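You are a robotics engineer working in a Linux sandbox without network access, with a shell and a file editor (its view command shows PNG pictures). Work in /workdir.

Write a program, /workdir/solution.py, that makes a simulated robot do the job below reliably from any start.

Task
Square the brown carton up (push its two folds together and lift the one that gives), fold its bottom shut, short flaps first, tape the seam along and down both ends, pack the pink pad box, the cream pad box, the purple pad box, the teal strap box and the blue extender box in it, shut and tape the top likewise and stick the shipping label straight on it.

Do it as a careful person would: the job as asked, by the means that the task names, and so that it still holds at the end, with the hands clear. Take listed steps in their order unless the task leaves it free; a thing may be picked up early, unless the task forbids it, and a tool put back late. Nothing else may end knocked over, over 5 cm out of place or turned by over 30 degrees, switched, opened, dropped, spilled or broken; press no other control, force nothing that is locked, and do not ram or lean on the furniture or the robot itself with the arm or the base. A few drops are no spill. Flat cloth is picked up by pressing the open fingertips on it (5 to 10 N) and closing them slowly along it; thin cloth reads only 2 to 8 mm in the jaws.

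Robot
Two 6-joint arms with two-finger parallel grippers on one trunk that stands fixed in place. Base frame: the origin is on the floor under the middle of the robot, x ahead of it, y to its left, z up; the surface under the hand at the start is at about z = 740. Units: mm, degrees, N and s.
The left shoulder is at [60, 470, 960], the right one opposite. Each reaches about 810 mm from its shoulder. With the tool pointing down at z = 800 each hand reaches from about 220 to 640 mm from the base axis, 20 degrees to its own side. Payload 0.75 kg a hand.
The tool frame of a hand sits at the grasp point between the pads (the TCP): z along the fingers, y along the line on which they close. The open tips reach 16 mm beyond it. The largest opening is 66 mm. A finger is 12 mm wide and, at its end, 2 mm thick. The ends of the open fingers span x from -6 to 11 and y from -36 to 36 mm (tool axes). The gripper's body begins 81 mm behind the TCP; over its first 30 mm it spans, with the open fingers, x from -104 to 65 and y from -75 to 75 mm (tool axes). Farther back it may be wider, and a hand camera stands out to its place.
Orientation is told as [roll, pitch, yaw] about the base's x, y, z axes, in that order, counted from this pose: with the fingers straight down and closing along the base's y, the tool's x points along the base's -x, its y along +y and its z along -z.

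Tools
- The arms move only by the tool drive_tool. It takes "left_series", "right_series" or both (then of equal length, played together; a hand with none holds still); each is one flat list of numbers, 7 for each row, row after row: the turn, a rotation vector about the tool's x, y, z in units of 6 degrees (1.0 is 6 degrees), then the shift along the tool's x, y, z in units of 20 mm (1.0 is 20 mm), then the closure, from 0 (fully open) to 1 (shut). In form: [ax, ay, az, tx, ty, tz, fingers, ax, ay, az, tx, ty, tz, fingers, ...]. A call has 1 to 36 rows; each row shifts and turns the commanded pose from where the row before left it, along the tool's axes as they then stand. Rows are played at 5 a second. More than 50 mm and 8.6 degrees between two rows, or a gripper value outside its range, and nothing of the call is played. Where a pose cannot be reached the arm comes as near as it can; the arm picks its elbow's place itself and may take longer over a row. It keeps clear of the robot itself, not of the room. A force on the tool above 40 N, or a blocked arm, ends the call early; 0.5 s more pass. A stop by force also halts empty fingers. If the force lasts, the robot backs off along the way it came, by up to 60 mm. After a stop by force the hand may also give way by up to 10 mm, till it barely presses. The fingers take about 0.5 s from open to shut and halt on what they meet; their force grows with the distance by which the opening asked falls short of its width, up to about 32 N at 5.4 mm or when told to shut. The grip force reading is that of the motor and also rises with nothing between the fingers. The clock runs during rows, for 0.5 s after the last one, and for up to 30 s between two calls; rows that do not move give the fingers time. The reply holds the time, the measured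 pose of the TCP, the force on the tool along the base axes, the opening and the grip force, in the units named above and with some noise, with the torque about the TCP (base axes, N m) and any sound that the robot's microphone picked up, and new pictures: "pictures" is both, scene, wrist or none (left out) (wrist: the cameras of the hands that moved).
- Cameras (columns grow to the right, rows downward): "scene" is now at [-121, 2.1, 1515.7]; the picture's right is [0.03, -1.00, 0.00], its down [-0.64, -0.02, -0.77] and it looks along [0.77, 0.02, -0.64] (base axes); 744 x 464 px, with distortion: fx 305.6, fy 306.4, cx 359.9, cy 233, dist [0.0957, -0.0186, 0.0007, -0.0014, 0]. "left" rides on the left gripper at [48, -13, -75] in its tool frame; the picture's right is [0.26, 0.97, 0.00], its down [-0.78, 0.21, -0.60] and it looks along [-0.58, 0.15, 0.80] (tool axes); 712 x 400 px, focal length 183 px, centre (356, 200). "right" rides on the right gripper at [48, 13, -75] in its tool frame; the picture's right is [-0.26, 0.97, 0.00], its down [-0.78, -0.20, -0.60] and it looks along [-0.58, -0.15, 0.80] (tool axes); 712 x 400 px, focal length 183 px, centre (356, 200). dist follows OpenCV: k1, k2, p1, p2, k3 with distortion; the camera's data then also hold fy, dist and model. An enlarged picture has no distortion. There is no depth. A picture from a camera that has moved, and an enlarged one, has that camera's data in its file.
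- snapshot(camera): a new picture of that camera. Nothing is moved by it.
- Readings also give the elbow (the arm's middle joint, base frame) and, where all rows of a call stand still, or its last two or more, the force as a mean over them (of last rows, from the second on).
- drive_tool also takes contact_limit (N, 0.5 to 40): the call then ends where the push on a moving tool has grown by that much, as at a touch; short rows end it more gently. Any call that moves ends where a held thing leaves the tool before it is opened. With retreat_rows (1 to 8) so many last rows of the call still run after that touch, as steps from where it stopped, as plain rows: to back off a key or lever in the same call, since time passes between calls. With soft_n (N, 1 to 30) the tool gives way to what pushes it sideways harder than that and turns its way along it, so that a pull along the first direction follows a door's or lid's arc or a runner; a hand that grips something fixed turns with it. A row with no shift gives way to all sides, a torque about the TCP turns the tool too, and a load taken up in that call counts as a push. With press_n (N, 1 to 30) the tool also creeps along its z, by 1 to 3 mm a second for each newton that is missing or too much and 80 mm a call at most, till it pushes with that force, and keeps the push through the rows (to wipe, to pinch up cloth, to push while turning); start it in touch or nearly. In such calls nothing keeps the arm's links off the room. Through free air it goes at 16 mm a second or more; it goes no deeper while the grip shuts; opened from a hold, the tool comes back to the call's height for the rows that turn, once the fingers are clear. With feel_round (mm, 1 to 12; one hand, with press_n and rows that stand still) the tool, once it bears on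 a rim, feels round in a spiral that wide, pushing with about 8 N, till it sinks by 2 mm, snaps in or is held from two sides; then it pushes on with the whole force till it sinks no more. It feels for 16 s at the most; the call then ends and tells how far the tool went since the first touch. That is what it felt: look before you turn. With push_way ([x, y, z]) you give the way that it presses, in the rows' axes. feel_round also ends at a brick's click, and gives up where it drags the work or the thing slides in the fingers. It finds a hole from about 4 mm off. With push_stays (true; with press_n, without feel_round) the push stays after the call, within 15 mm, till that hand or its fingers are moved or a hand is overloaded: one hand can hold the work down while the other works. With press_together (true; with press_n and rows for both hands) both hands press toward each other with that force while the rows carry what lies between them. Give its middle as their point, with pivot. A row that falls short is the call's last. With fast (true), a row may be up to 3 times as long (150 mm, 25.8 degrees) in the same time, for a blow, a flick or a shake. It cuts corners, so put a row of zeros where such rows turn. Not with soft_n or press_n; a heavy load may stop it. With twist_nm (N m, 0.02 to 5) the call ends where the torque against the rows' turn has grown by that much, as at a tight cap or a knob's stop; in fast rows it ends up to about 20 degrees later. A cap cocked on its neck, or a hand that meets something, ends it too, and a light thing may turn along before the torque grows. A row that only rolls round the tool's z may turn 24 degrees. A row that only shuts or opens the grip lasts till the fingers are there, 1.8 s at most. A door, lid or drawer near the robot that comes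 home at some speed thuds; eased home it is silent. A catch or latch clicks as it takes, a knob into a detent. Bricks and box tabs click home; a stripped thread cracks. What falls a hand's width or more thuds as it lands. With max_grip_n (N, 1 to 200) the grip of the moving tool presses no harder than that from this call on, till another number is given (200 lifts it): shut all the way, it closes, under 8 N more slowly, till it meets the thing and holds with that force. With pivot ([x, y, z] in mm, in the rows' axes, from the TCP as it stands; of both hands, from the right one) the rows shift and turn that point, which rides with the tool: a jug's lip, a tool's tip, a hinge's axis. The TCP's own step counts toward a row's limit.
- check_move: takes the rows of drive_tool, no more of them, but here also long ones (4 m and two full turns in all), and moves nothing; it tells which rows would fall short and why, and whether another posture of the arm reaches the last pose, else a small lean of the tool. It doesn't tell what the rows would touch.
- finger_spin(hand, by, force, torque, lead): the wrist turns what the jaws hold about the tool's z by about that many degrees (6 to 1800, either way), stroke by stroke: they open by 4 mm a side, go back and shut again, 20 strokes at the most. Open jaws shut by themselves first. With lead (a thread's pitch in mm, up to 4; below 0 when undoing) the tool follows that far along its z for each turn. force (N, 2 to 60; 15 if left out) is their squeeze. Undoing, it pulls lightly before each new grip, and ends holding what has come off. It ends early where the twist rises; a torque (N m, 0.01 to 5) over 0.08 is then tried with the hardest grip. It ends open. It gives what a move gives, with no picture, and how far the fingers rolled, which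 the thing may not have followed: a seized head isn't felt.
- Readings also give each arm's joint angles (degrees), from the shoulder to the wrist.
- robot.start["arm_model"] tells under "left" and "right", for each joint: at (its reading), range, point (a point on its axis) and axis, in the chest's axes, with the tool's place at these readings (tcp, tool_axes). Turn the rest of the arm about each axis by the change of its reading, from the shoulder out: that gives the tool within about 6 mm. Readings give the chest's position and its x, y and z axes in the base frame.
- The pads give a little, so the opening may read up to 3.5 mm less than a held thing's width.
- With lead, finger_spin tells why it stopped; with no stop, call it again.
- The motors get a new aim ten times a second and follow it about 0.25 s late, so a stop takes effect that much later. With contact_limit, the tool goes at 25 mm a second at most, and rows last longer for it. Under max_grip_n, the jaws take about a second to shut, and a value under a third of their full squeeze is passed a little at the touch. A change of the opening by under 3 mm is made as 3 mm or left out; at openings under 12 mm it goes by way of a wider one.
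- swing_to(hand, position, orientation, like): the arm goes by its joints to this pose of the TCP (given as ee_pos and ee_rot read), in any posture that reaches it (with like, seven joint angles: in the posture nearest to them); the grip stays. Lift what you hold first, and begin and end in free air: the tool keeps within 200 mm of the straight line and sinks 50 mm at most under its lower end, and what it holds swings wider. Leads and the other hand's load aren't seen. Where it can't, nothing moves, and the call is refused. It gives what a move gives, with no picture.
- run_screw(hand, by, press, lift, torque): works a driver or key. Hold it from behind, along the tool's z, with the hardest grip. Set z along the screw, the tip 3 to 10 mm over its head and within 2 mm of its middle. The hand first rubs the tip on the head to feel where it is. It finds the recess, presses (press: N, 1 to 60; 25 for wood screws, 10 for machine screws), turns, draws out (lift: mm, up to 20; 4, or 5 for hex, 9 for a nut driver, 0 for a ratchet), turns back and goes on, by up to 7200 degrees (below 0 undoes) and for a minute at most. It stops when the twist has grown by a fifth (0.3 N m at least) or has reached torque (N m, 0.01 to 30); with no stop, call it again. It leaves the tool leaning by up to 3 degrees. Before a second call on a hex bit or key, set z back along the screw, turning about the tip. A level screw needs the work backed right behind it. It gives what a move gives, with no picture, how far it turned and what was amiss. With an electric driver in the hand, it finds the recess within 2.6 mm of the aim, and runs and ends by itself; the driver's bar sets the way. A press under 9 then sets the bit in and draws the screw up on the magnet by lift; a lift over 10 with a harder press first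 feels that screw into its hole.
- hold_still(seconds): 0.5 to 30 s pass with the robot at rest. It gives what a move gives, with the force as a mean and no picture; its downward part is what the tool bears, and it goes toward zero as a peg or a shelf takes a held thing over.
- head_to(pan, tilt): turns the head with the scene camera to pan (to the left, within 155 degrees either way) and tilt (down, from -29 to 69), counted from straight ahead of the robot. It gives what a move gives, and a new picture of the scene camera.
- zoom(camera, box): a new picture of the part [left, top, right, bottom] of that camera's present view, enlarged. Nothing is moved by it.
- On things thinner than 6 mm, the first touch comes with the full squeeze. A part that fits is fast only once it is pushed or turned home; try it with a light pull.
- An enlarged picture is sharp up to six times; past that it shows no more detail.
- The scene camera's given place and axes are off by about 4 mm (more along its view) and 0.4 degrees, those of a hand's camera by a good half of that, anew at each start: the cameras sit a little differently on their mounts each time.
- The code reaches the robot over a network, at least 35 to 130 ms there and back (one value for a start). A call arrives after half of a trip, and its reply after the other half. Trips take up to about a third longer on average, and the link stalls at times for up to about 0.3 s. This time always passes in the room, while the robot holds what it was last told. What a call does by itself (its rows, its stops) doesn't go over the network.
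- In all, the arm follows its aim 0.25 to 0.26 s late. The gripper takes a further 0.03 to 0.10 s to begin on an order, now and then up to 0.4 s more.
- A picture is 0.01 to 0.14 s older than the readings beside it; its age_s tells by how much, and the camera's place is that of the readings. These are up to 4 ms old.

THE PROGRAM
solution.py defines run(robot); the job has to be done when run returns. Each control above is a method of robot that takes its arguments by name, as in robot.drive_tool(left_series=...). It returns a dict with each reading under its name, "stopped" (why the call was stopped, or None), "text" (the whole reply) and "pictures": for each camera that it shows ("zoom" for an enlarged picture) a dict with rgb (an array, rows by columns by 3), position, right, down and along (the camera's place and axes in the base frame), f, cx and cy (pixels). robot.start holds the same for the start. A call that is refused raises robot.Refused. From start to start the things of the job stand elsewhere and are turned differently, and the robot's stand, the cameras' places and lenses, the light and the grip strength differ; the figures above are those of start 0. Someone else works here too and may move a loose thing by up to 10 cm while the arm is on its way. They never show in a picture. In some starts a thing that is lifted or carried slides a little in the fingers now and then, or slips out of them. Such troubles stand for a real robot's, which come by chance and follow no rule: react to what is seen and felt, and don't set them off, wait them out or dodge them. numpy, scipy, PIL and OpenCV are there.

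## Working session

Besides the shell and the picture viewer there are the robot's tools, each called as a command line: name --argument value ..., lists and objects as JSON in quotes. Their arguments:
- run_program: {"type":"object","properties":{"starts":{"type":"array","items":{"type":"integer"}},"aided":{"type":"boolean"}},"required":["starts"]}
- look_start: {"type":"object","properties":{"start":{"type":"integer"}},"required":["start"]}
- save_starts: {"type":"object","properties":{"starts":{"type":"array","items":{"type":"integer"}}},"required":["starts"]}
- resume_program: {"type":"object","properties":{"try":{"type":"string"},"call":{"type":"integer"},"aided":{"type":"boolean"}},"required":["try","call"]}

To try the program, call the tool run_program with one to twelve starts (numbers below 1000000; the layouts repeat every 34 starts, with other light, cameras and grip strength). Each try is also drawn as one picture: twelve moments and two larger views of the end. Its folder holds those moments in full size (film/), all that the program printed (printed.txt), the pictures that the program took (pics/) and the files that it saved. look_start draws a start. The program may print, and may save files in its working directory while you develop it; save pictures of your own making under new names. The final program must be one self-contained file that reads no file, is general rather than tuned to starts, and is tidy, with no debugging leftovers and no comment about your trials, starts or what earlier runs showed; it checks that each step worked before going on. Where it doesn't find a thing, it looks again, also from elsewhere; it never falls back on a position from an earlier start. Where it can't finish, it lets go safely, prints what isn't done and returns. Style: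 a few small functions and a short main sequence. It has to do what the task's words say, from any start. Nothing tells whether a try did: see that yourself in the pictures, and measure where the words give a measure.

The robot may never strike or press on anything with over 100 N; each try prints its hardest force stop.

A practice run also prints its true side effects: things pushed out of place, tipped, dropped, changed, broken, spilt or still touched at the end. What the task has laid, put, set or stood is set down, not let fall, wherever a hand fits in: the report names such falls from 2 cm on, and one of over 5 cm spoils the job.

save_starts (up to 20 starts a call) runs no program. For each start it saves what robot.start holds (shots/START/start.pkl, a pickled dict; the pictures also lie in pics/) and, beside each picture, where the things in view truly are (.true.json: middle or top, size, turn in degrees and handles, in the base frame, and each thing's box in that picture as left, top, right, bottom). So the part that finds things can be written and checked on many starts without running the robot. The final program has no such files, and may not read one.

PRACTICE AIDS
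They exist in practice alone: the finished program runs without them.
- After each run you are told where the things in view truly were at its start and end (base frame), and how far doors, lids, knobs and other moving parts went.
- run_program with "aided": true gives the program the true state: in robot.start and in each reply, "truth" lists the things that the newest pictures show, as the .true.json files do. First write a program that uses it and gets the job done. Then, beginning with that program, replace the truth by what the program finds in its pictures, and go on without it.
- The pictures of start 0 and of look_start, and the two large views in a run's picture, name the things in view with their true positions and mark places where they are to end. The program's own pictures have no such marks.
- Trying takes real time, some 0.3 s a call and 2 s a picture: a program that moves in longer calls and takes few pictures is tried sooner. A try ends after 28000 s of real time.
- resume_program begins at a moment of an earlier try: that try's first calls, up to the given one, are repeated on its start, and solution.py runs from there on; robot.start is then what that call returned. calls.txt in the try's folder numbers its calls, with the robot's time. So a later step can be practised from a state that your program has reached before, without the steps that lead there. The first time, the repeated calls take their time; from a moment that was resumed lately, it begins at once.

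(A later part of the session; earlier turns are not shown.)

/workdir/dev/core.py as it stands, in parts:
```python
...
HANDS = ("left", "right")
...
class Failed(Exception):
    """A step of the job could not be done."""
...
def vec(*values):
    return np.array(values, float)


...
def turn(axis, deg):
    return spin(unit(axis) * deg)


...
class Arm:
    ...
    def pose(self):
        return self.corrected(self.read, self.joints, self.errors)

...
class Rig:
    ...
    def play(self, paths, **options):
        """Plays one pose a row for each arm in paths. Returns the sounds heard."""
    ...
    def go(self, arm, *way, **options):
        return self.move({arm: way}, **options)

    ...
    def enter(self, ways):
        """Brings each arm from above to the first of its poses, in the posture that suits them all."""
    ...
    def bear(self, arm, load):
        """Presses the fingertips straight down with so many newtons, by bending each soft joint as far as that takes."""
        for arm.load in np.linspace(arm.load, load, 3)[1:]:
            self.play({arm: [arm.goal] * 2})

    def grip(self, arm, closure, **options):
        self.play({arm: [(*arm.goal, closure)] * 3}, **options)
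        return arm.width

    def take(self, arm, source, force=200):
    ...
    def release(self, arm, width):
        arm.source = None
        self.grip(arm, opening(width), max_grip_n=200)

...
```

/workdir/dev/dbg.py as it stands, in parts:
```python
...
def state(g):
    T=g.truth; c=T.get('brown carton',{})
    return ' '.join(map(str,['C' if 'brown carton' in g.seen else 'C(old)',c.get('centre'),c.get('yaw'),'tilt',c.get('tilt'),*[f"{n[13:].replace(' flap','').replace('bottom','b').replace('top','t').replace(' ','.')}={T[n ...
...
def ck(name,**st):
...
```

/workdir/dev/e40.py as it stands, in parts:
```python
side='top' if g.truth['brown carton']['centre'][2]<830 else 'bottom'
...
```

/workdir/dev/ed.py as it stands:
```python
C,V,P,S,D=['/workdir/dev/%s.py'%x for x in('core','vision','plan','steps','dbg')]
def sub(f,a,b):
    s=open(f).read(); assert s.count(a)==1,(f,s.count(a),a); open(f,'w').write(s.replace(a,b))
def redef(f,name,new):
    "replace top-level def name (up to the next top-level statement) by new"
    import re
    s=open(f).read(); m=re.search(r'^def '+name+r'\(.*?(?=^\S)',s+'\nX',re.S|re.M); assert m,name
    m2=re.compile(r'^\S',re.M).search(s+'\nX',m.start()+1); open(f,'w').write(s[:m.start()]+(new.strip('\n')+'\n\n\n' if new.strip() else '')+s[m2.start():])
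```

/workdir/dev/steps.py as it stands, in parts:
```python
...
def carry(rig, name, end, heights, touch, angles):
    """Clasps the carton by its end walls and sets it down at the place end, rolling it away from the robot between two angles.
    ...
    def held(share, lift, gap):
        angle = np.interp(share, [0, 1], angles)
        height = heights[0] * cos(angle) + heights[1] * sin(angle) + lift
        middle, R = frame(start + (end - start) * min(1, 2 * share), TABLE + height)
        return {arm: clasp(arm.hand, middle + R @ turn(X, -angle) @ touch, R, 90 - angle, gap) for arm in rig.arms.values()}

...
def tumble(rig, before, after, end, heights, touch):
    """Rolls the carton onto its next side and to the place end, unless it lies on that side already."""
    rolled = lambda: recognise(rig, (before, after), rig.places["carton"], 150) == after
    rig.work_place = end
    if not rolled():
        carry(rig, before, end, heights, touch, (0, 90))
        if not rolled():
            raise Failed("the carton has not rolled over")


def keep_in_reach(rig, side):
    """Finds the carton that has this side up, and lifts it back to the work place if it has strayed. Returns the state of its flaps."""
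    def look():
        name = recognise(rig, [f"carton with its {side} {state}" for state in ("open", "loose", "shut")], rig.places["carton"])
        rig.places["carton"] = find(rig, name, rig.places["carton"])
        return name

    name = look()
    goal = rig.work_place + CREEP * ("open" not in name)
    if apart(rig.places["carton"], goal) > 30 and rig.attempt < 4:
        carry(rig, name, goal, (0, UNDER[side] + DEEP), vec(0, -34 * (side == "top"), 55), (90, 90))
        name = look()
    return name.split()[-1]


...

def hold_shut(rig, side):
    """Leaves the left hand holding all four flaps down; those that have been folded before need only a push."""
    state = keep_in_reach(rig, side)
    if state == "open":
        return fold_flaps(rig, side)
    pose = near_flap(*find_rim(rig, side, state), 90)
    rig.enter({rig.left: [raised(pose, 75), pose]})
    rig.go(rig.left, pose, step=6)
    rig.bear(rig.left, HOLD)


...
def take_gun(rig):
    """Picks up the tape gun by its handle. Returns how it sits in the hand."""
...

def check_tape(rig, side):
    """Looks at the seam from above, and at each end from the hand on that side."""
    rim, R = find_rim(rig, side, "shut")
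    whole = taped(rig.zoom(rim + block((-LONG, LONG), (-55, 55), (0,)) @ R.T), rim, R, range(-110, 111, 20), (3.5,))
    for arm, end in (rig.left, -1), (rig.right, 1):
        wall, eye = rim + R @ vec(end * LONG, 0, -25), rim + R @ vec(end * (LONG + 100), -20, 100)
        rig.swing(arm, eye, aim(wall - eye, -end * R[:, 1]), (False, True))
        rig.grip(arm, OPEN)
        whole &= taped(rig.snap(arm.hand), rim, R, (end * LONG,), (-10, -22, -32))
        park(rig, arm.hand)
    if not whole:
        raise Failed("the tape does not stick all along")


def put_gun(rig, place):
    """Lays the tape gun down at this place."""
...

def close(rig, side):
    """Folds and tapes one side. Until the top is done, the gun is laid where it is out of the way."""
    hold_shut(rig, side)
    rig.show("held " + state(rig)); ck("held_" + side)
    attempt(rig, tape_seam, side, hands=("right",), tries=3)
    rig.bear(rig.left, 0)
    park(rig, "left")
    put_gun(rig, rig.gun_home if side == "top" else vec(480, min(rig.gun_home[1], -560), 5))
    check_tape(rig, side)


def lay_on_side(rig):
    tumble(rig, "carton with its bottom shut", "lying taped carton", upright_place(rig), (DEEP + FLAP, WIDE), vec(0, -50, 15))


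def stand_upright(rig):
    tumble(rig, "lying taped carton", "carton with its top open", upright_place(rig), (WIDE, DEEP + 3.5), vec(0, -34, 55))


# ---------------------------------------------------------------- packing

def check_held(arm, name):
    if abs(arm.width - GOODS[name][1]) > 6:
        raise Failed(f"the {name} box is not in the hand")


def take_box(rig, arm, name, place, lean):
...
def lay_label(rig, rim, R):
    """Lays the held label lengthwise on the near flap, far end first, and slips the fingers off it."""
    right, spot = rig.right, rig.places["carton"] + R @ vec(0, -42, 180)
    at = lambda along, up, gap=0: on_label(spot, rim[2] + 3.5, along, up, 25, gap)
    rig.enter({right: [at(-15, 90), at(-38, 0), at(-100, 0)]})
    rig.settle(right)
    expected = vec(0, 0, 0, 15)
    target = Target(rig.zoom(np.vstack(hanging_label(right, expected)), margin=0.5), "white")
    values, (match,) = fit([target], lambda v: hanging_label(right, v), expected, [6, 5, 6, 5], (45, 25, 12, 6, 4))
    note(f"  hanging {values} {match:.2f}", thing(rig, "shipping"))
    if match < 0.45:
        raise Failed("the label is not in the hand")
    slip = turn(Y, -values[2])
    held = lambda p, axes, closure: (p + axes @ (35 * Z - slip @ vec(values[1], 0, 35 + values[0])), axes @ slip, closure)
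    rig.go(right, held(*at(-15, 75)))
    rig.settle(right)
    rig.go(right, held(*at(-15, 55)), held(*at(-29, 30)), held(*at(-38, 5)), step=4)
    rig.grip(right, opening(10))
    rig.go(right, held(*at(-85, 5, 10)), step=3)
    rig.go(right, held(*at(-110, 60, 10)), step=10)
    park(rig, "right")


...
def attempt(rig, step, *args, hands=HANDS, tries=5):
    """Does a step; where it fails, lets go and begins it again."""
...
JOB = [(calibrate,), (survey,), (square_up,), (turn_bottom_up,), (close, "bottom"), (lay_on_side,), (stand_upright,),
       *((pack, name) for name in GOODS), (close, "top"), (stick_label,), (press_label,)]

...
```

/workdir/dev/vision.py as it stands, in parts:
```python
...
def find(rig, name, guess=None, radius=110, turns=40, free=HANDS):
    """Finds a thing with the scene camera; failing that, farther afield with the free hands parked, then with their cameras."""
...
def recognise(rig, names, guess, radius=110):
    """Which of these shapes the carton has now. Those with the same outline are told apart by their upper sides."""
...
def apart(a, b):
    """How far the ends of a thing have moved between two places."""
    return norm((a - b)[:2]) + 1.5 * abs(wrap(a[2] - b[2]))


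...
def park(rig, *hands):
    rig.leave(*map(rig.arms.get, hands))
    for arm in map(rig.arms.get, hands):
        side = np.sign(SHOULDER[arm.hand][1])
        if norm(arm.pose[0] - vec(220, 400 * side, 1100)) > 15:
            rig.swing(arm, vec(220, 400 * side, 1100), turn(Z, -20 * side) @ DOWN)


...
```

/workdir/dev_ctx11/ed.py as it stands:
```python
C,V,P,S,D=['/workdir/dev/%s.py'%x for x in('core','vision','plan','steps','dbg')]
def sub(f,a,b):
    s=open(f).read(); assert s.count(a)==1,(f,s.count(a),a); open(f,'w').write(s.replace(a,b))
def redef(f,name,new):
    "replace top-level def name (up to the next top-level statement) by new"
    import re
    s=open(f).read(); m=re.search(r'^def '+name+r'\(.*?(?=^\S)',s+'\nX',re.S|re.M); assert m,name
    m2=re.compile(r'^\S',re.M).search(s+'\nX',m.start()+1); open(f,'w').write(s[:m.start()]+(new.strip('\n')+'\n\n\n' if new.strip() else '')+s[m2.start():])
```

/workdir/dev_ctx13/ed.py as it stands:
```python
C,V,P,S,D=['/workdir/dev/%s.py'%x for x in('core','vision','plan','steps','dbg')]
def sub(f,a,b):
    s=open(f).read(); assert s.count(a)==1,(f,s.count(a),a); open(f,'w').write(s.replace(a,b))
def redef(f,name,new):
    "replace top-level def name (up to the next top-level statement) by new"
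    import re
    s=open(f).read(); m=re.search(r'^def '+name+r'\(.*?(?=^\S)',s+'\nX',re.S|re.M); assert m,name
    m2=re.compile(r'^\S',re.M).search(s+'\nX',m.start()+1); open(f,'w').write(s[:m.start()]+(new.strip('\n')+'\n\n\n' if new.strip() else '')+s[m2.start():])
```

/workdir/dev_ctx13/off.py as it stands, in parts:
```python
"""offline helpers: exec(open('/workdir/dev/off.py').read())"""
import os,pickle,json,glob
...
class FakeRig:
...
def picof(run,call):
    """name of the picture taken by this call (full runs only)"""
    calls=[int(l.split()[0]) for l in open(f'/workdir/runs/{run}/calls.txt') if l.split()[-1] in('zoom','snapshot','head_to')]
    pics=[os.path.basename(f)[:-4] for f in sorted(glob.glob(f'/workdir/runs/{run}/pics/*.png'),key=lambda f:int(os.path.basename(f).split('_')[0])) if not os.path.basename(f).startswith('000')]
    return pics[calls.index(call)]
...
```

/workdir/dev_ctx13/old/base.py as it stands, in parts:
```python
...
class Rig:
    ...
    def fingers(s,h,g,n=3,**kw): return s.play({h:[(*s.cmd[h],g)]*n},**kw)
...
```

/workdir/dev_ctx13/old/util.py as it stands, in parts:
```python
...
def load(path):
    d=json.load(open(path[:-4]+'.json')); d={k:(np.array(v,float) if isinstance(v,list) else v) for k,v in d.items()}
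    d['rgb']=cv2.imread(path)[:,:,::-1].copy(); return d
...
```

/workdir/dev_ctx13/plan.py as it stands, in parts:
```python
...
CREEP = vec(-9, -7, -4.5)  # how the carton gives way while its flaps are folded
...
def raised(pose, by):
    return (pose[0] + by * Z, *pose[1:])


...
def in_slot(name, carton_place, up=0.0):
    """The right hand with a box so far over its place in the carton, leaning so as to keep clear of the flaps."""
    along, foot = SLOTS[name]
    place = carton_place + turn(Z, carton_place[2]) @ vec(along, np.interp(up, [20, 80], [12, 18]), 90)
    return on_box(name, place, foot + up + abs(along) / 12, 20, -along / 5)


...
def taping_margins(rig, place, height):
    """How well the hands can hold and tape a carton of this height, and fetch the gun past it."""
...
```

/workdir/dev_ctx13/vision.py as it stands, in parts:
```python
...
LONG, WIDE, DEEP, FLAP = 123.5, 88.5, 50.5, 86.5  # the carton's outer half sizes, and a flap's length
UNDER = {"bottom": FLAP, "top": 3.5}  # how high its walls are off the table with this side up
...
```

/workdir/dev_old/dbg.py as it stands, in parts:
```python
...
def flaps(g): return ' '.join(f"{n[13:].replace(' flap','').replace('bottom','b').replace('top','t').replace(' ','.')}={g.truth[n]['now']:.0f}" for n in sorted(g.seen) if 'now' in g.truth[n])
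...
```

```bash
cd /workdir && cat > /tmp/p6.py <<'EOF'
exec(open('dev/ed.py').read())
sub(P,'np.interp(up, [20, 80], [12, 18])','np.interp(up, [30, 80], [6, 18])')
EOF
python3 /tmp/p6.py; sed -n '/CK held_top/,$p' runs/094_start41/log.txt | grep "CK\|FAILED\|stopped\|bears\|pressed\|locate carton\|locate stuck" | sed 's/\.0\b//g; s/  */ /g; s/\[ /[/g; s/\. / /g; s/\.\]/]/g; s/ er\[[^]]*\]//; s/ [a-z]*\.[a-z]*=[0-9]*//g; s/tilt 90//' | cut -c1-150; echo; grep "FAILED\|stopped\|CK" runs/094_start62/log.txt | sed 's/\.0\b//g; s/  */ /g; s/\[ /[/g; s/ [a-z]*\.[a-z]*=[0-9]*//g; s/tilt 90//; s/the force on the tool passed its limit at//; s/(the readings.*//' | cut -c1-120 | head -50
```

```text
[692] CK held_top t=1042 C [440, -223, 792] -75 
[742] bears C [440, -223, 792] -75  L p[406.1 -115.1 861.3] e[3.1 0.6 3.6] F[-6 8 24] w18
[802] locate carton with its top shut scene [358.7 -247.4 -74.8] score 0.92 match 0.91
[817] CK top t=1209.8 C [440, -223, 792] -74 
[818] locate carton with its top shut scene [358.9 -247.3 -74.8] score 0.92 match 0.87
[841] CK stick_label t=1252.8 C [438, -268, 792] -56 
[842] locate carton with its top shut scene [369.4 -318.7 -55.9] score 0.70 match 0.86
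[843] locate stuck label scene [335.1 -340.7 -56 ] score 0.88 match 1.00
[850] pressed [332, -337, 845] yaw 34 tilt 0 C [439, -268, 792] -56  R p[362.4 -381.2 873.3] e[0.5 -0.7 -2.7] F[-1 0 -10] w46.1
[854] locate carton with its top shut scene [369.8 -318.1 -56 ] score 0.70 match 0.87
[855] locate stuck label scene [335.5 -340.1 -56.2] score 0.89 match 1.00
[855] CK press_label t=1281.4 C [439, -268, 792] -56 

[38] CK calibrate t=40.5 C [420, 35, 742] -90 tilt 0
[48] CK survey t=40.5 C(old) [420, 35, 742] -90 tilt 0
[107] FAILED square_up the carton does not stay square C [423, -10, 742] -84 tilt 0
[148] CK square_up t=214.4 C [419, -83, 742] -83 tilt 0
[185] CK turn_bottom_up t=272.3 C [321, -189, 876] -64 
[232] CK held_bottom t=358.1 C [303, -190, 876] -69 
[356] CK bottom t=521.8 C [308, -188, 876] -69 
[391] CK lay_on_side t=578.2 C [394, -153, 915] -66 tilt 180
[424] CK stand_upright t=633.1 C [470, -119, 792] -65 
[477] CK pink t=714.4 C [470, -119, 792] -65 
[533] CK cream t=797.8 C [470, -119, 792] -65 
[589] CK purple t=883.2 C [470, -119, 792] -65 
[649] CK teal t=974.2 C [470, -119, 792] -65 
[708] CK blue t=1063.4 C [470, -119, 792] -65 
[737] ! drive_tool ['stopped in row 3 (right hand):  40 N 
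[737] FAILED close a move was cut short: stopped in row 3 (right hand):  40 N 
[803] CK held_top t=1229.3 C [464, -154, 792] -84 
[882] ! drive_tool ['stopped in row 5 (right hand):  40 N 
[883] ! drive_tool ['stopped in row 3 (right hand):  40 N 
[884] ! drive_tool ['stopped in row 3 (right hand):  40 N 
[885] ! drive_tool ['stopped in row 9 (right hand):  40 N 
[885] FAILED tape_seam a move was cut short: stopped in row 9 (right hand):  40 N 
[887] ! drive_tool ['stopped in row 3 (right hand):  40 N 
[888] ! drive_tool ['stopped in row 3 (right hand):  40 N 
[889] ! drive_tool ['stopped in row 3 (right hand):  40 N 
[890] ! drive_tool ['stopped in row 3 (right hand):  40 N 
[891] ! drive_tool ['stopped in row 3 (right hand):  40 N 
[892] ! drive_tool ['stopped in row 3 (right hand):  40 N 
[893] ! drive_tool ['stopped in row 3 (right hand):  40 N 
[894] ! drive_tool ['stopped in row 3 (right hand):  40 N 
[912] FAILED tape_seam the tape gun was not found C [477, -203, 792] -74 
[929] FAILED tape_seam the tape gun was not found C [477, -203, 792] -74 
[935] FAILED close tape_seam did not work C [477, -203, 792] -74 
[988] CK held_top+ t=1465.8 C [465, -131, 792] -71 
[999] FAILED tape_seam the tape gun was not found C [465, -131, 792] -71 
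[1016] FAILED tape_seam the tape gun was not found C [465, -131, 792] -71 
[1033] FAILED tape_seam the tape gun was not found C [465, -131, 792] -71 
[1039] FAILED close tape_seam did not work C [465, -131, 792] -71 
[1061] CK held_top++ t=1546.5 C [465, -131, 792] -71 
[1072] FAILED tape_seam the tape gun was not found C [465, -131, 792] -71 
[1089] FAILED tape_seam the tape gun was not found C [465, -131, 792] -71 
[1106] FAILED tape_seam the tape gun was not found C [465, -131, 792] -71 
[1112] FAILED close tape_seam did not work C [465, -131, 792] -71 
[1134] CK held_top+++ t=1626.8 C [465, -131, 792] -71 
[1145] FAILED tape_seam the tape gun was not found C [465, -131, 792] -71 
[1162] FAILED tape_seam the tape gun was not found C [465, -131, 792] -71 
[1179] FAILED tape_seam the tape gun was not found C [465, -131, 792] -71 
[1185] FAILED close tape_seam did not work C [465, -131, 792] -71 
```

```bash
cd /workdir && f(){ sed 's/\.0\b//g; s/  */ /g; s/\[ /[/g; s/\. / /g; s/\.\]/]/g; s/ er\[[^]]*\]//g; s/the force on the tool passed its limit at//; s/(the readings.*//'; }; sed -n '/CK top/,/CK stick/p' runs/094_start41/log.txt | f | cut -c1-140; echo; sed -n '/CK blue/,/^\[738\]/p' runs/094_start62/log.txt | f | cut -c1-230 | tail -7; sed -n '/^\[7[4-9][0-9]\]/p;/^\[80[0-3]\]/p' runs/094_start62/log.txt | f | cut -c1-150 | tail -14;  sed -n '/^\[86[0-9]\]/p;/^\[87[0-9]\]/p;/^\[88[0-5]\]/p' runs/094_start62/log.txt | grep -v "aside\|locate" | f | cut -c1-130 | tail -18
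```

```text
[817] CK top t=1209.8 C [440, -223, 792] -74 tilt 90 back.t=90 back.wall=89 front.b=90 front.t=90 left.t=90 left.wall=91 right.b=90 right.t=
[818] locate carton with its top shut scene [358.9 -247.3 -74.8] score 0.92 match 0.87
[819] locate label scene [666 -328.3 4.3] score 0.86 match 0.99
[819] best 14 55
[823] locate label scene [666 -328.3 4.3] score 0.73 match 0.68
[829] label 55 [611, -328, 868] yaw -86 tilt 64 [691, -320, 777] yaw -86 tilt 0
[834] hanging [-5 -5.3 -0.4 18.4] 0.92 [319, -247, 913] yaw 15 tilt 39
[841] CK stick_label t=1252.8 C [438, -268, 792] -56 tilt 90 back.t=90 back.wall=89 front.t=90 left.b=90 left.t=90 left.wall=91 right.b=90 r

 ~~~~~~~^^^^^^^^^
 File "solution.py", line 1764, in attempt
 raise Failed(f"{step.__name__} did not work")
<run_path>.Failed: close did not work

[1198] at exc L p[220.2 400.1 1100.2] e[0.2 0.1 0.2] F[5 -4 5] w66 R p[220.8 -400 1101.7] e[0.8 -0 1.7] F[8 5 9] w63.9
[1198] C [465, -131, 792] -71 tilt 90 back.t=90 back.wall=90 front.t=90 right.t=90 right.wall=90
[756] locate carton with its top open scene [382.8 -136 -59.1] score 0.77 match 0.80
[756] locate carton with its top loose scene [382 -136.1 -59.2] score 0.61 match 0.58
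[756] locate carton with its top shut scene [381.9 -135.8 -59.1] score 0.61 match 0.66
[757] locate carton with its top open scene [382.7 -135.9 -59.1] score 0.77 match 0.83
[758] locate carton with its top open scene [382.6 -135.8 -59.2] score 0.77 match 0.82
[768] locate carton with its top open scene [382.8 -136.4 -59.1] score 0.73 match 0.74
[770] short C [455, -94, 793] -59 tilt 90 back.t=27 back.wall=91 front.b=90 front.t=-3 left.b=90 left.t=93 left.wall=89 right.b=90 right.t=93
[777] rolled C [476, -102, 794] -66 tilt 90 back.t=55 back.wall=90 front.b=90 front.t=46 left.b=90 left.t=88 left.wall=90 right.b=90 right.t=92
[782] behind C [478, -126, 793] -74 tilt 90 back.t=51 back.wall=90 front.b=90 front.t=17 left.b=90 left.t=87 left.wall=90 right.b=90 right.t=87
[783] far C [464, -155, 792] -84 tilt 90 back.t=51 back.wall=90 front.b=90 front.t=90 left.b=90 left.t=90 left.wall=90 right.b=90 right.t=90
[788] locate carton with its top ajar scene [380.4 -160.8 -83.8] score 0.83 match 0.65
[792] round C [464, -154, 792] -84 tilt 90 back.b=90 back.t=32 back.wall=90 front.b=90 front.t=90 left.b=90 left.t=90 left.wall=90 right.b=90 right.t=
[803] held C [464, -154, 792] -84 tilt 90 back.b=90 back.t=90 back.wall=90 front.b=90 front.t=90 left.b=90 left.t=90 left.wall=90 right.b=90 right.t=9
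[803] CK held_top t=1229.3 C [464, -154, 792] -84 tilt 90 back.b=90 back.t=90 back.wall=90 front.b=90 front.t=90 left.b=90 left.t=90 left.wall=90 righ
[874] roll [-126 -4 49] w 24.5 l 37 t 5 m [-40 3 -5] true [-139 -16 -23] mine [-88 -1 0] F 5
[875] ! drive_tool ['heard: snap']
[875] roll [-126 -18 49] w 24.5 l 37 t 5 m [-40 3 -12] true [-140 -18 -32] mine [-87 -2 -7] F 14
[876] roll [-124 -26 50] w 24.8 l 37 t 4 m [-39 3 -20] true [-140 -19 -33] mine [-87 -1 -7] F 8
[877] roll [-120 -28 51] w 24.8 l 37 t 5 m [-37 5 -24] true [-141 -17 -33] mine [-87 -1 -7] F 18
[878] roll [-116 -22 52] w 24.8 l 38 t 5 m [-38 6 -18] true [-139 -18 -34] mine [-82 -3 -7] F 36
[879] roll [-112 -28 53] w 25.4 l 37 t 5 m [-39 8 -28] true [-140 -16 -33] mine [-78 -6 -5] F 22
[880] roll [-120 -34 48] w 24.5 l 37 t 4 m [-32 -0 -22] true [-141 -17 -34] mine [-86 -5 -11] F 11
[881] roll [-120 -34 42] w 22.9 l 38 t -0 m [-12 -8 -8] true [-143 -19 -34] mine [-101 3 -23] F 32
[882] ! drive_tool ['stopped in row 5 (right hand):  40 N 
[882] roll [-120 -34 34] w 22.9 l 35 t -2 m [0 0 0] true [-152 -18 -42] mine [-112 2 -34] F 4
[883] ! drive_tool ['stopped in row 3 (right hand):  40 N 
[883] roll [-120 -34 26] w 22.9 l 36 t -2 m [0 0 0] true [-161 -20 -74] mine [-106 -2 -65] F 27
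[884] ! drive_tool ['stopped in row 3 (right hand):  40 N 
[884] roll [-120 -34 18] w 22.3 l 38 t -3 m [0 0 0] true [-157 -21 -89] mine [-103 -3 -84] F 28
[885] ! drive_tool ['stopped in row 9 (right hand):  40 N 
[885] FAILED tape_seam a move was cut short: stopped in row 9 (right hand):  40 N 
[885] where L p[444.1 -37.7 857.2] e[2.8 0.4 -0.5] F[-4 4 1] w18 R p[328.2 68.5 976.9] e[0 0 0] F[2 7 -2] w22.3
```

```bash
cd /workdir && f(){ sed 's/\.0\b//g; s/  */ /g; s/\[ /[/g; s/\. / /g; s/\.\]/]/g; s/ er\[[^]]*\]//g; s/the force on the tool passed its limit at//; s/(the readings.*//; s/ [a-z]*\.b=[0-9]*//g'; }; grep "^\[7[123][0-9]\]" runs/094_start62/log.txt | f | cut -c1-190 | tail -7; sed -n '733,738p' runs/094_start62/calls.txt | tr '\n' ';'; grep -B3 -A1 "FAILED" runs/094_start66/log.txt | f | cut -c1-190;  python3 - <<'EOF'
exec(open('/workdir/dev/off.py').read())
note=lambda *a:0
for f in sorted(glob.glob('/workdir/runs/094*/ck_held_*.pkl')):
    if '++' in f: continue
    d=pickle.load(open(f,'rb'))[0]; g=FakeRig(0); g.edge=d['edge']; g.places=d['places']; side='top' if 'top' in f else 'bottom'
    T=d['truth']['brown carton']; pl=d['places']['carton']; yaw=T['yaw']; c=np.array(T['centre'][:2])+turn(Z,yaw)[:2,1]*86.75*(1 if side=='bottom' else -1)
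    true=vec(*c,yaw)
    print(f[23:-4].replace('/ck_held',''),(true-d['work_place']).round(),np.round(list(taping_margins(g,true,UNDER[side]+2*DEEP))).astype(int)[:4],end=' | ')
EOF
```

```text
[722] locate carton with its top open scene [391.7 -149.7 -65.3] score 0.76 match 0.94
[724] short C [470, -118, 792] -65 tilt 90 back.wall=88 left.t=90 left.wall=92 right.t=95 right.wall=92
[731] rolled C [473, -120, 792] -67 tilt 90 back.t=48 back.wall=88 front.t=49 left.t=93 left.wall=92 right.t=92 right.wall=92
[736] behind C [478, -85, 854] -58 tilt 103 back.t=61 back.wall=91 left.t=90 left.wall=89 right.t=89 right.wall=89
[737] ! drive_tool ['stopped in row 3 (right hand):  40 N 
[737] FAILED close a move was cut short: stopped in row 3 (right hand):  40 N 
[737] where L p[282.2 -96.6 855 ] e[0.5 -0.4 1.9] F[-1 0 1] w3.4 R p[504.6 -160.6 922.5] e[0 0 0] F[-18 -7 -4] w5
733 1108.4 s drive_tool;734 1110.0 s drive_tool;735 1111.8 s drive_tool;736 1115.5 s drive_tool;737 1116.7 s drive_tool;738 1116.8 s snapshot;[800] grip [-4 -0.7 1.2 -0.3 1.3 0.3] 0.71 pivot 0.3 O-err [-0.9 -2.6 0.5] w 21.8 
[805] down pivot -4.7 O-err [0.9 -2.6 -6.4] w 21.8 [443, -555, 771] yaw 7 tilt 1
[806] ! drive_tool ['stopped in row 1 (right hand):  40 N 
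[806] FAILED close a move was cut short: stopped in row 1 (right hand):  40 N 
[806] where L p[218.6 401.5 1099.6] e[-1.4 1.5 -0.4] F[1 1 0] w18.5 R p[405.9 -578.4 769.1] e[0 0 0] F[2 -2 2] w38
35_bottom [-17.  -4.  -5.] [32 14 -1 32] | 36_bottom+ [ 2. -1. -4.] [39 20  9 13] | 36_bottom [-1. -2. -4.] [37 20  9 14] | 37_bottom [-2. -6. -4.] [10 21 17  7] | 37_top [ -3. -16.  -3.] [23 13 23 10] | 41_bottom [-3. -3. -4.] [36 23  9 19] | 41_top [-4. -5. -3.] [28 11 39 11] | 44_bottom [-2. -2. -5.] [13 22 12 11] | 44_top [ -4. -12.  -5.] [21 16 20  4] | 49_bottom [-1. -5. -4.] [29 20 11 13] | 49_top+ [ -2. -16.  -4.] [28 11 41  7] | 49_top [ -2. -17.  -4.] [28 11 42  7] | 50_bottom [ -6. -10.  -5.] [47 17  4 30] | 50_top [  0. -13.  -6.] [51 12  7 11] | 55_bottom+ [-0. -6. -4.] [36 21 11 18] | 55_bottom [-4. -7. -4.] [34 21 12 19] | 55_top+ [ -1. -14.  -1.] [23  1 49  7] | 55_top [ -1. -14.  -1.] [23  1 49  7] | 62_bottom [-16.  -9.  -5.] [38 15  4 33] | 62_top+ [-7. -9. -5.] [39 13  9 21] | 62_top [-12. -13. -18.] [ 47  -7 -22   9] | 65_bottom+ [-15.  -5.  -5.] [45 15  0 29] | 65_bottom [-18.  -6.  -5.] [43 16  1 29] | 66_bottom [-3. -3. -4.] [36 23  9 19] | 66_top+ [ 0. -9. -3.] [47 15 19  9] | 66_top [ 0. -9. -3.] [47 15 19  9] | 67_bottom [-7. -7. -6.] [18 19  4 17] | 67_top [ -3. -14.  -2.] [22 12 24 12] | 
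```

```bash
cd /workdir && cat > /tmp/a2.py <<'EOF'
exec(open('/workdir/dev/off.py').read())
ims=[]
for run,c in (('094_start62',738),):
    im=cv2.imread(f'runs/{run}/pics/{picof(run,c)}.png'); ims.append(cv2.resize(im[90:330,270:600],None,fx=2.4,fy=2.4,interpolation=cv2.INTER_CUBIC))
cv2.imwrite('view/a.png',np.hstack(ims))
EOF
python3 /tmp/a2.py; sed -n '726,737p' runs/094_start62/calls.txt | tr '\n' ';'; sed -n '726,737p' runs/094_start49/calls.txt | tr '\n' ';' >/dev/null; grep -h "behind\|rolled" runs/094*/log.txt | grep -c tilt; grep -h "behind" runs/094*/log.txt | grep -o "[a-z]*\.[tb]=[2-7][0-9]\|tilt [0-9]*" | tr '\n' ' ' | sed 's/tilt/\n/g' | sort | uniq -c | sort -rn | head -30 | tr '\n' ';' | tr -s ' '
```

```text
726 1096.0 s drive_tool;727 1097.1 s drive_tool;728 1098.1 s drive_tool;729 1099.2 s drive_tool;730 1102.8 s drive_tool;731 1105.5 s hold_still;732 1106.9 s drive_tool;733 1108.4 s drive_tool;734 1110.0 s drive_tool;735 1111.8 s drive_tool;736 1115.5 s drive_tool;737 1116.7 s drive_tool;44
 3 90 back.t=50 ; 2 90 back.t=48 ; 2 90 back.b=25 front.b=50 ; 2 90 back.b=24 front.b=50 ; 2 90 back.b=24 front.b=49 ; 1 90 back.t=51 ; 1 90 back.t=50 front.t=24 ; 1 90 back.t=50 front.t=20 ; 1 90 back.t=47 ; 1 90 back.b=25 front.b=49 ; 1 90 back.b=24 front.b=48 ; 1 90 back.b=24 front.b=47 ; 1 90 back.b=23 front.b=48 ; 1 90 back.b=22 front.b=47 ; 1 90 back.b=22 front.b=46 ; 1 103 back.t=61 ; 1 ;
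```

View /workdir/view/a.png

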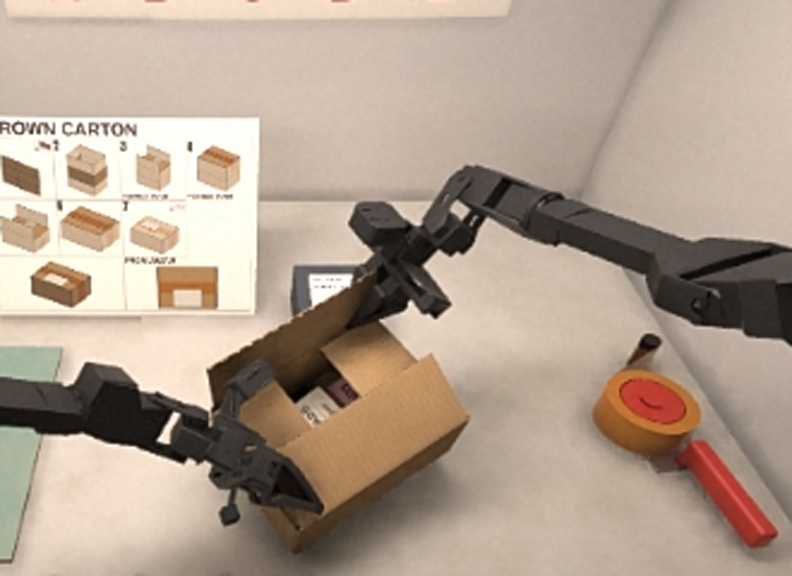

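```bash
cd /workdir && cat > /tmp/p7.py <<'EOF'
exec(open('dev/ed.py').read())
redef(S,'keep_in_reach','''def strayed(rig, side, creep=0):
    """Whether the carton, once it has crept so far, stands where it is hard to tape."""
    place = rig.places["carton"] + creep
    hard = min(taping_margins(rig, place, UNDER[side] + 2 * DEEP)) < -8
    return rig.attempt < 4 and (hard or apart(place, rig.work_place + CREEP) > 32)


def keep_in_reach(rig, side):
    """Finds the carton that has this side up, and lifts it back to the work place if it has strayed. Returns the state of its flaps."""
    def look():
        name = recognise(rig, [f"carton with its {side} {state}" for state in ("open", "loose", "shut")], rig.places["carton"])
        rig.places["carton"] = find(rig, name, rig.places["carton"])
        return name

    name = look()
    creep = CREEP * ("open" in name)
    if strayed(rig, side, creep):
        carry(rig, name, rig.work_place + CREEP - creep, (0, UNDER[side] + DEEP), vec(0, -34 * (side == "top"), 55), (90, 90))
        name = look()
    return name.split()[-1]
''')
sub(S,'''def hold_shut(rig, side):''','''def hold_shut(rig, side, state):''')
sub(S,'''    state = keep_in_reach(rig, side)
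    if state == "open":''','''    if state == "open":''')
redef(S,'close','''def close(rig, side):
    """Folds and tapes one side. Until the top is done, the gun is laid where it is out of the way."""
    state = keep_in_reach(rig, side)
    if state == "shut" and is_taped(rig, side):
        return
    hold_shut(rig, side, state)
    ck("held_" + side)
    if strayed(rig, side):
        raise Failed("the carton has strayed")
    attempt(rig, tape_seam, side, hands=("right",), tries=3)
    rig.bear(rig.left, 0)
    park(rig, "left")
    put_gun(rig, rig.gun_home if side == "top" else vec(480, min(rig.gun_home[1], -560), 5))
    if not is_taped(rig, side):
        raise Failed("the tape does not stick all along")


def return_gun(rig):
    """Sees to it that the tape gun lies where it lay at first."""
    astray = lambda: apart(find(rig, "tape gun"), rig.gun_home) > 35
    if astray():
        take_gun(rig)
        put_gun(rig, rig.gun_home)
        if astray():
            raise Failed("the tape gun is not in its place")
''')
sub(S,'def check_tape(rig, side):','def is_taped(rig, side):')
sub(S,'''    if not whole:
        raise Failed("the tape does not stick all along")
''','''    return whole
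''')
sub(S,'(stick_label,), (press_label,)]','(stick_label,), (press_label,), (return_gun,)]')
sub(S,'''    rig.go(right, held(*at(-85, 5, 10)), step=3)''','''    rig.go(right, held(*at(-85, 10, 10)), step=3)''')
redef(S,'let_go','''def set_down(rig, arm):
    """Puts what a hand holds back where it was taken; if the way there is barred, by way of the parking place."""
    for trial in range(8):
        with suppress(Failed):
            if arm.source is not None and arm.width > 10:
                if trial % 4 == 3:
                    park(rig, arm.hand)
                if arm.width < 30 and trial < 5:
                    return put_gun(rig, rig.places["tape gun"])
                rig.enter({arm: [raised(arm.source, 60), arm.source]})
                rig.go(arm, arm.source, step=6)
            return


def let_go(rig, hands=HANDS):
    """Takes the hands away, after setting down what they hold."""
    for arm in map(rig.arms.get, hands):
        arm.load = 0
        set_down(rig, arm)
        for back in (15, 10):
            with suppress(Failed):
                rig.release(arm, min(66, arm.width + 10))
                rig.go(arm, raised((arm.pose[0] - back * arm.pose[1][:, 2], arm.pose[1]), 20), step=10)
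    for hand in hands * 2:
        with suppress(Failed):
            park(rig, hand)
''')
sub(C,'''        self.play({arm: [(*arm.goal, closure)] * 3}, **options)
        return arm.width
''','''        """Moves the fingers. A stop by force halts them but eases the arm, so they get a second go."""
        with suppress(Failed):
            return self.play({arm: [(*arm.goal, closure)] * 3}, **options)
        self.play({arm: [(*arm.goal, closure)] * 3}, **options)
''')
EOF
python3 /tmp/p7.py; grep -n "= rig.grip\|check_tape" dev/*.py | grep -v "^dev/[em][0-9]"; f(){ sed 's/\.0\b//g; s/  */ /g; s/\[ /[/g; s/\. / /g; s/\.\]/]/g; s/ er\[[^]]*\]//g; s/the force on the tool passed its limit at//; s/(the readings.*//; s/ [a-z]*\.[bt]=[-0-9]*//g'; }; sed -n '/CK survey/,/CK square/p' runs/094_start62/log.txt | grep -v "press \|locate\|slid" | f | cut -c1-150 | head -12;  sed -n '/CK survey/,/CK square/p' runs/094_start36/log.txt | grep -v "press \|locate\|slid" | f | cut -c1-190 | head -12; grep -h "opened \[" runs/094*/log.txt | grep -o "\[[^]]*\] score" | awk '{a=$(NF-1); sub(/\]/,"",a); if(a+0>60) printf "%s ",a}'
```

```text
[48] CK survey t=40.5 C(old) [420, 35, 742] -90 tilt 0
[49] opened [424.1 -48.1 -89.3 0.1] score 0.93 match 0.95 | C [420, 35, 742] -90 tilt 0
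[50] best 8 [420.1 -16.8 -82.9]
[81] stands -1.5 L p[388.7 205.7 757.5] e[1 0.2 6.7] F[-11 12 22] w0 R p[438 -240.8 757.7] e[0.2 -1.1 4.5] F[-22 -10 18] w0
[93] squeezed 30 -8.6 C [417, 79, 742] -84 tilt 0 back.wall=178 left.wall=2 L p[391.3 206.2 757.5] e[3.6 0.7 6.7] F[-10 11 19] w0 R p[440.6 -214.6 758
[95] opened [424.8 24.1 -84.2 48 ] score 0.85 match 0.92 | C [416, 77, 743] -85 tilt 0 back.wall=132 left.wall=48 right.wall=48
[96] upright C [425, -17, 747] -84 tilt 2 back.wall=88 left.wall=92 right.wall=92 L p[399 116.8 760.6] e[2.7 3.8 -1.7] F[2 0 4] w0 R p[427.8 -137.4 92
[100] over C [423, -10, 742] -84 tilt 0 back.wall=50 right.wall=130 R p[393.9 -53.6 862 ] e[-20.2 -31 -0.2] F[5 6 6] w0
[107] opened [426.2 -18.5 -83.8 82.3] score 0.84 match 0.94 | C [423, -10, 742] -84 tilt 0 left.wall=82 right.wall=82
[107] FAILED square_up the carton does not stay square C [423, -10, 742] -84 tilt 0 left.wall=82 right.wall=82
[107] where L p[220.5 400 1100.6] e[0.5 -0 0.6] F[7 -5 5] w0 R p[221.6 -399.7 1101.3] e[1.6 0.3 1.3] F[8 5 7] w0
[119] opened [426.1 -18.5 -83.8 82.3] score 0.84 match 0.94 | C [423, -10, 742] -84 tilt 0 left.wall=82 right.wall=82
[45] CK survey t=38 C(old) [398, -154, 742] -100 tilt 0 back.wall=178
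[46] opened [386.9 -246.6 -100.8 -0.2] score 0.92 match 0.83 | C [398, -154, 742] -100 tilt 0 back.wall=178
[47] best 6 [362.1 -239.5 -101 ]
[74] ! drive_tool ['stopped in row 1 (right hand):  42 N 
[74] FAILED square_up a move was cut short: stopped in row 1 (right hand):  42 N 
[74] where L p[398.8 -19.5 757.6] e[1.4 -4.1 6.8] F[6 -7 0] w0 R p[306.7 -454.2 760.2] e[0 0 0] F[-6 -2 8] w0.1
[89] opened [367.5 -241.4 -101.2 0.2] score 0.91 match 0.88 | C [381, -150, 742] -101 tilt 0 back.wall=178
[90] best 6 [363.9 -238.7 -101.7]
[108] stands -1.3 L p[400.6 -18.5 757.6] e[3.2 -3 6.8] F[-7 9 7] w0 R p[312.4 -455.2 759.8] e[3.2 -0.9 4.7] F[-12 -6 30] w0
[114] squeezed 12 -3.2 C [385, -142, 742] -102 tilt 0 back.wall=178 left.wall=2 L p[402.2 -17.9 757.9] e[4.9 -2.5 7.1] F[-5 8 11] w0 R p[316.3 -436.2 759.9] e[1.5 -9.3 1 ] F[-15 -22 19] w0
[116] opened [418.1 -235.8 -97.2 9.8] score 0.79 match 0.40 | C [401, -122, 778] -103 tilt 17 back.wall=178 left.wall=2
[117] FAILED square_up the carton has not opened C [388, -142, 742] -102 tilt 0 back.wall=178 left.wall=2
92.6 92.2 92.1 92.7 92.4 92.5 92.7 92.5 82.3 82.3 91.3 92.9 92.5 92.5 
```

```bash
cd /workdir && cp -r dev dev_ctx14 && python3 dev/build.py "job(g)" && wc -l dev/core.py dev/vision.py dev/plan.py dev/steps.py dev/dbg.py solution.py && python3 -m pyflakes solution.py 2>&1 | head -20
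```

```text
   442 dev/core.py
   361 dev/vision.py
   322 dev/plan.py
   687 dev/steps.py
    97 dev/dbg.py
  1912 solution.py
  3821 total
python3.13: No module named pyflakes
```

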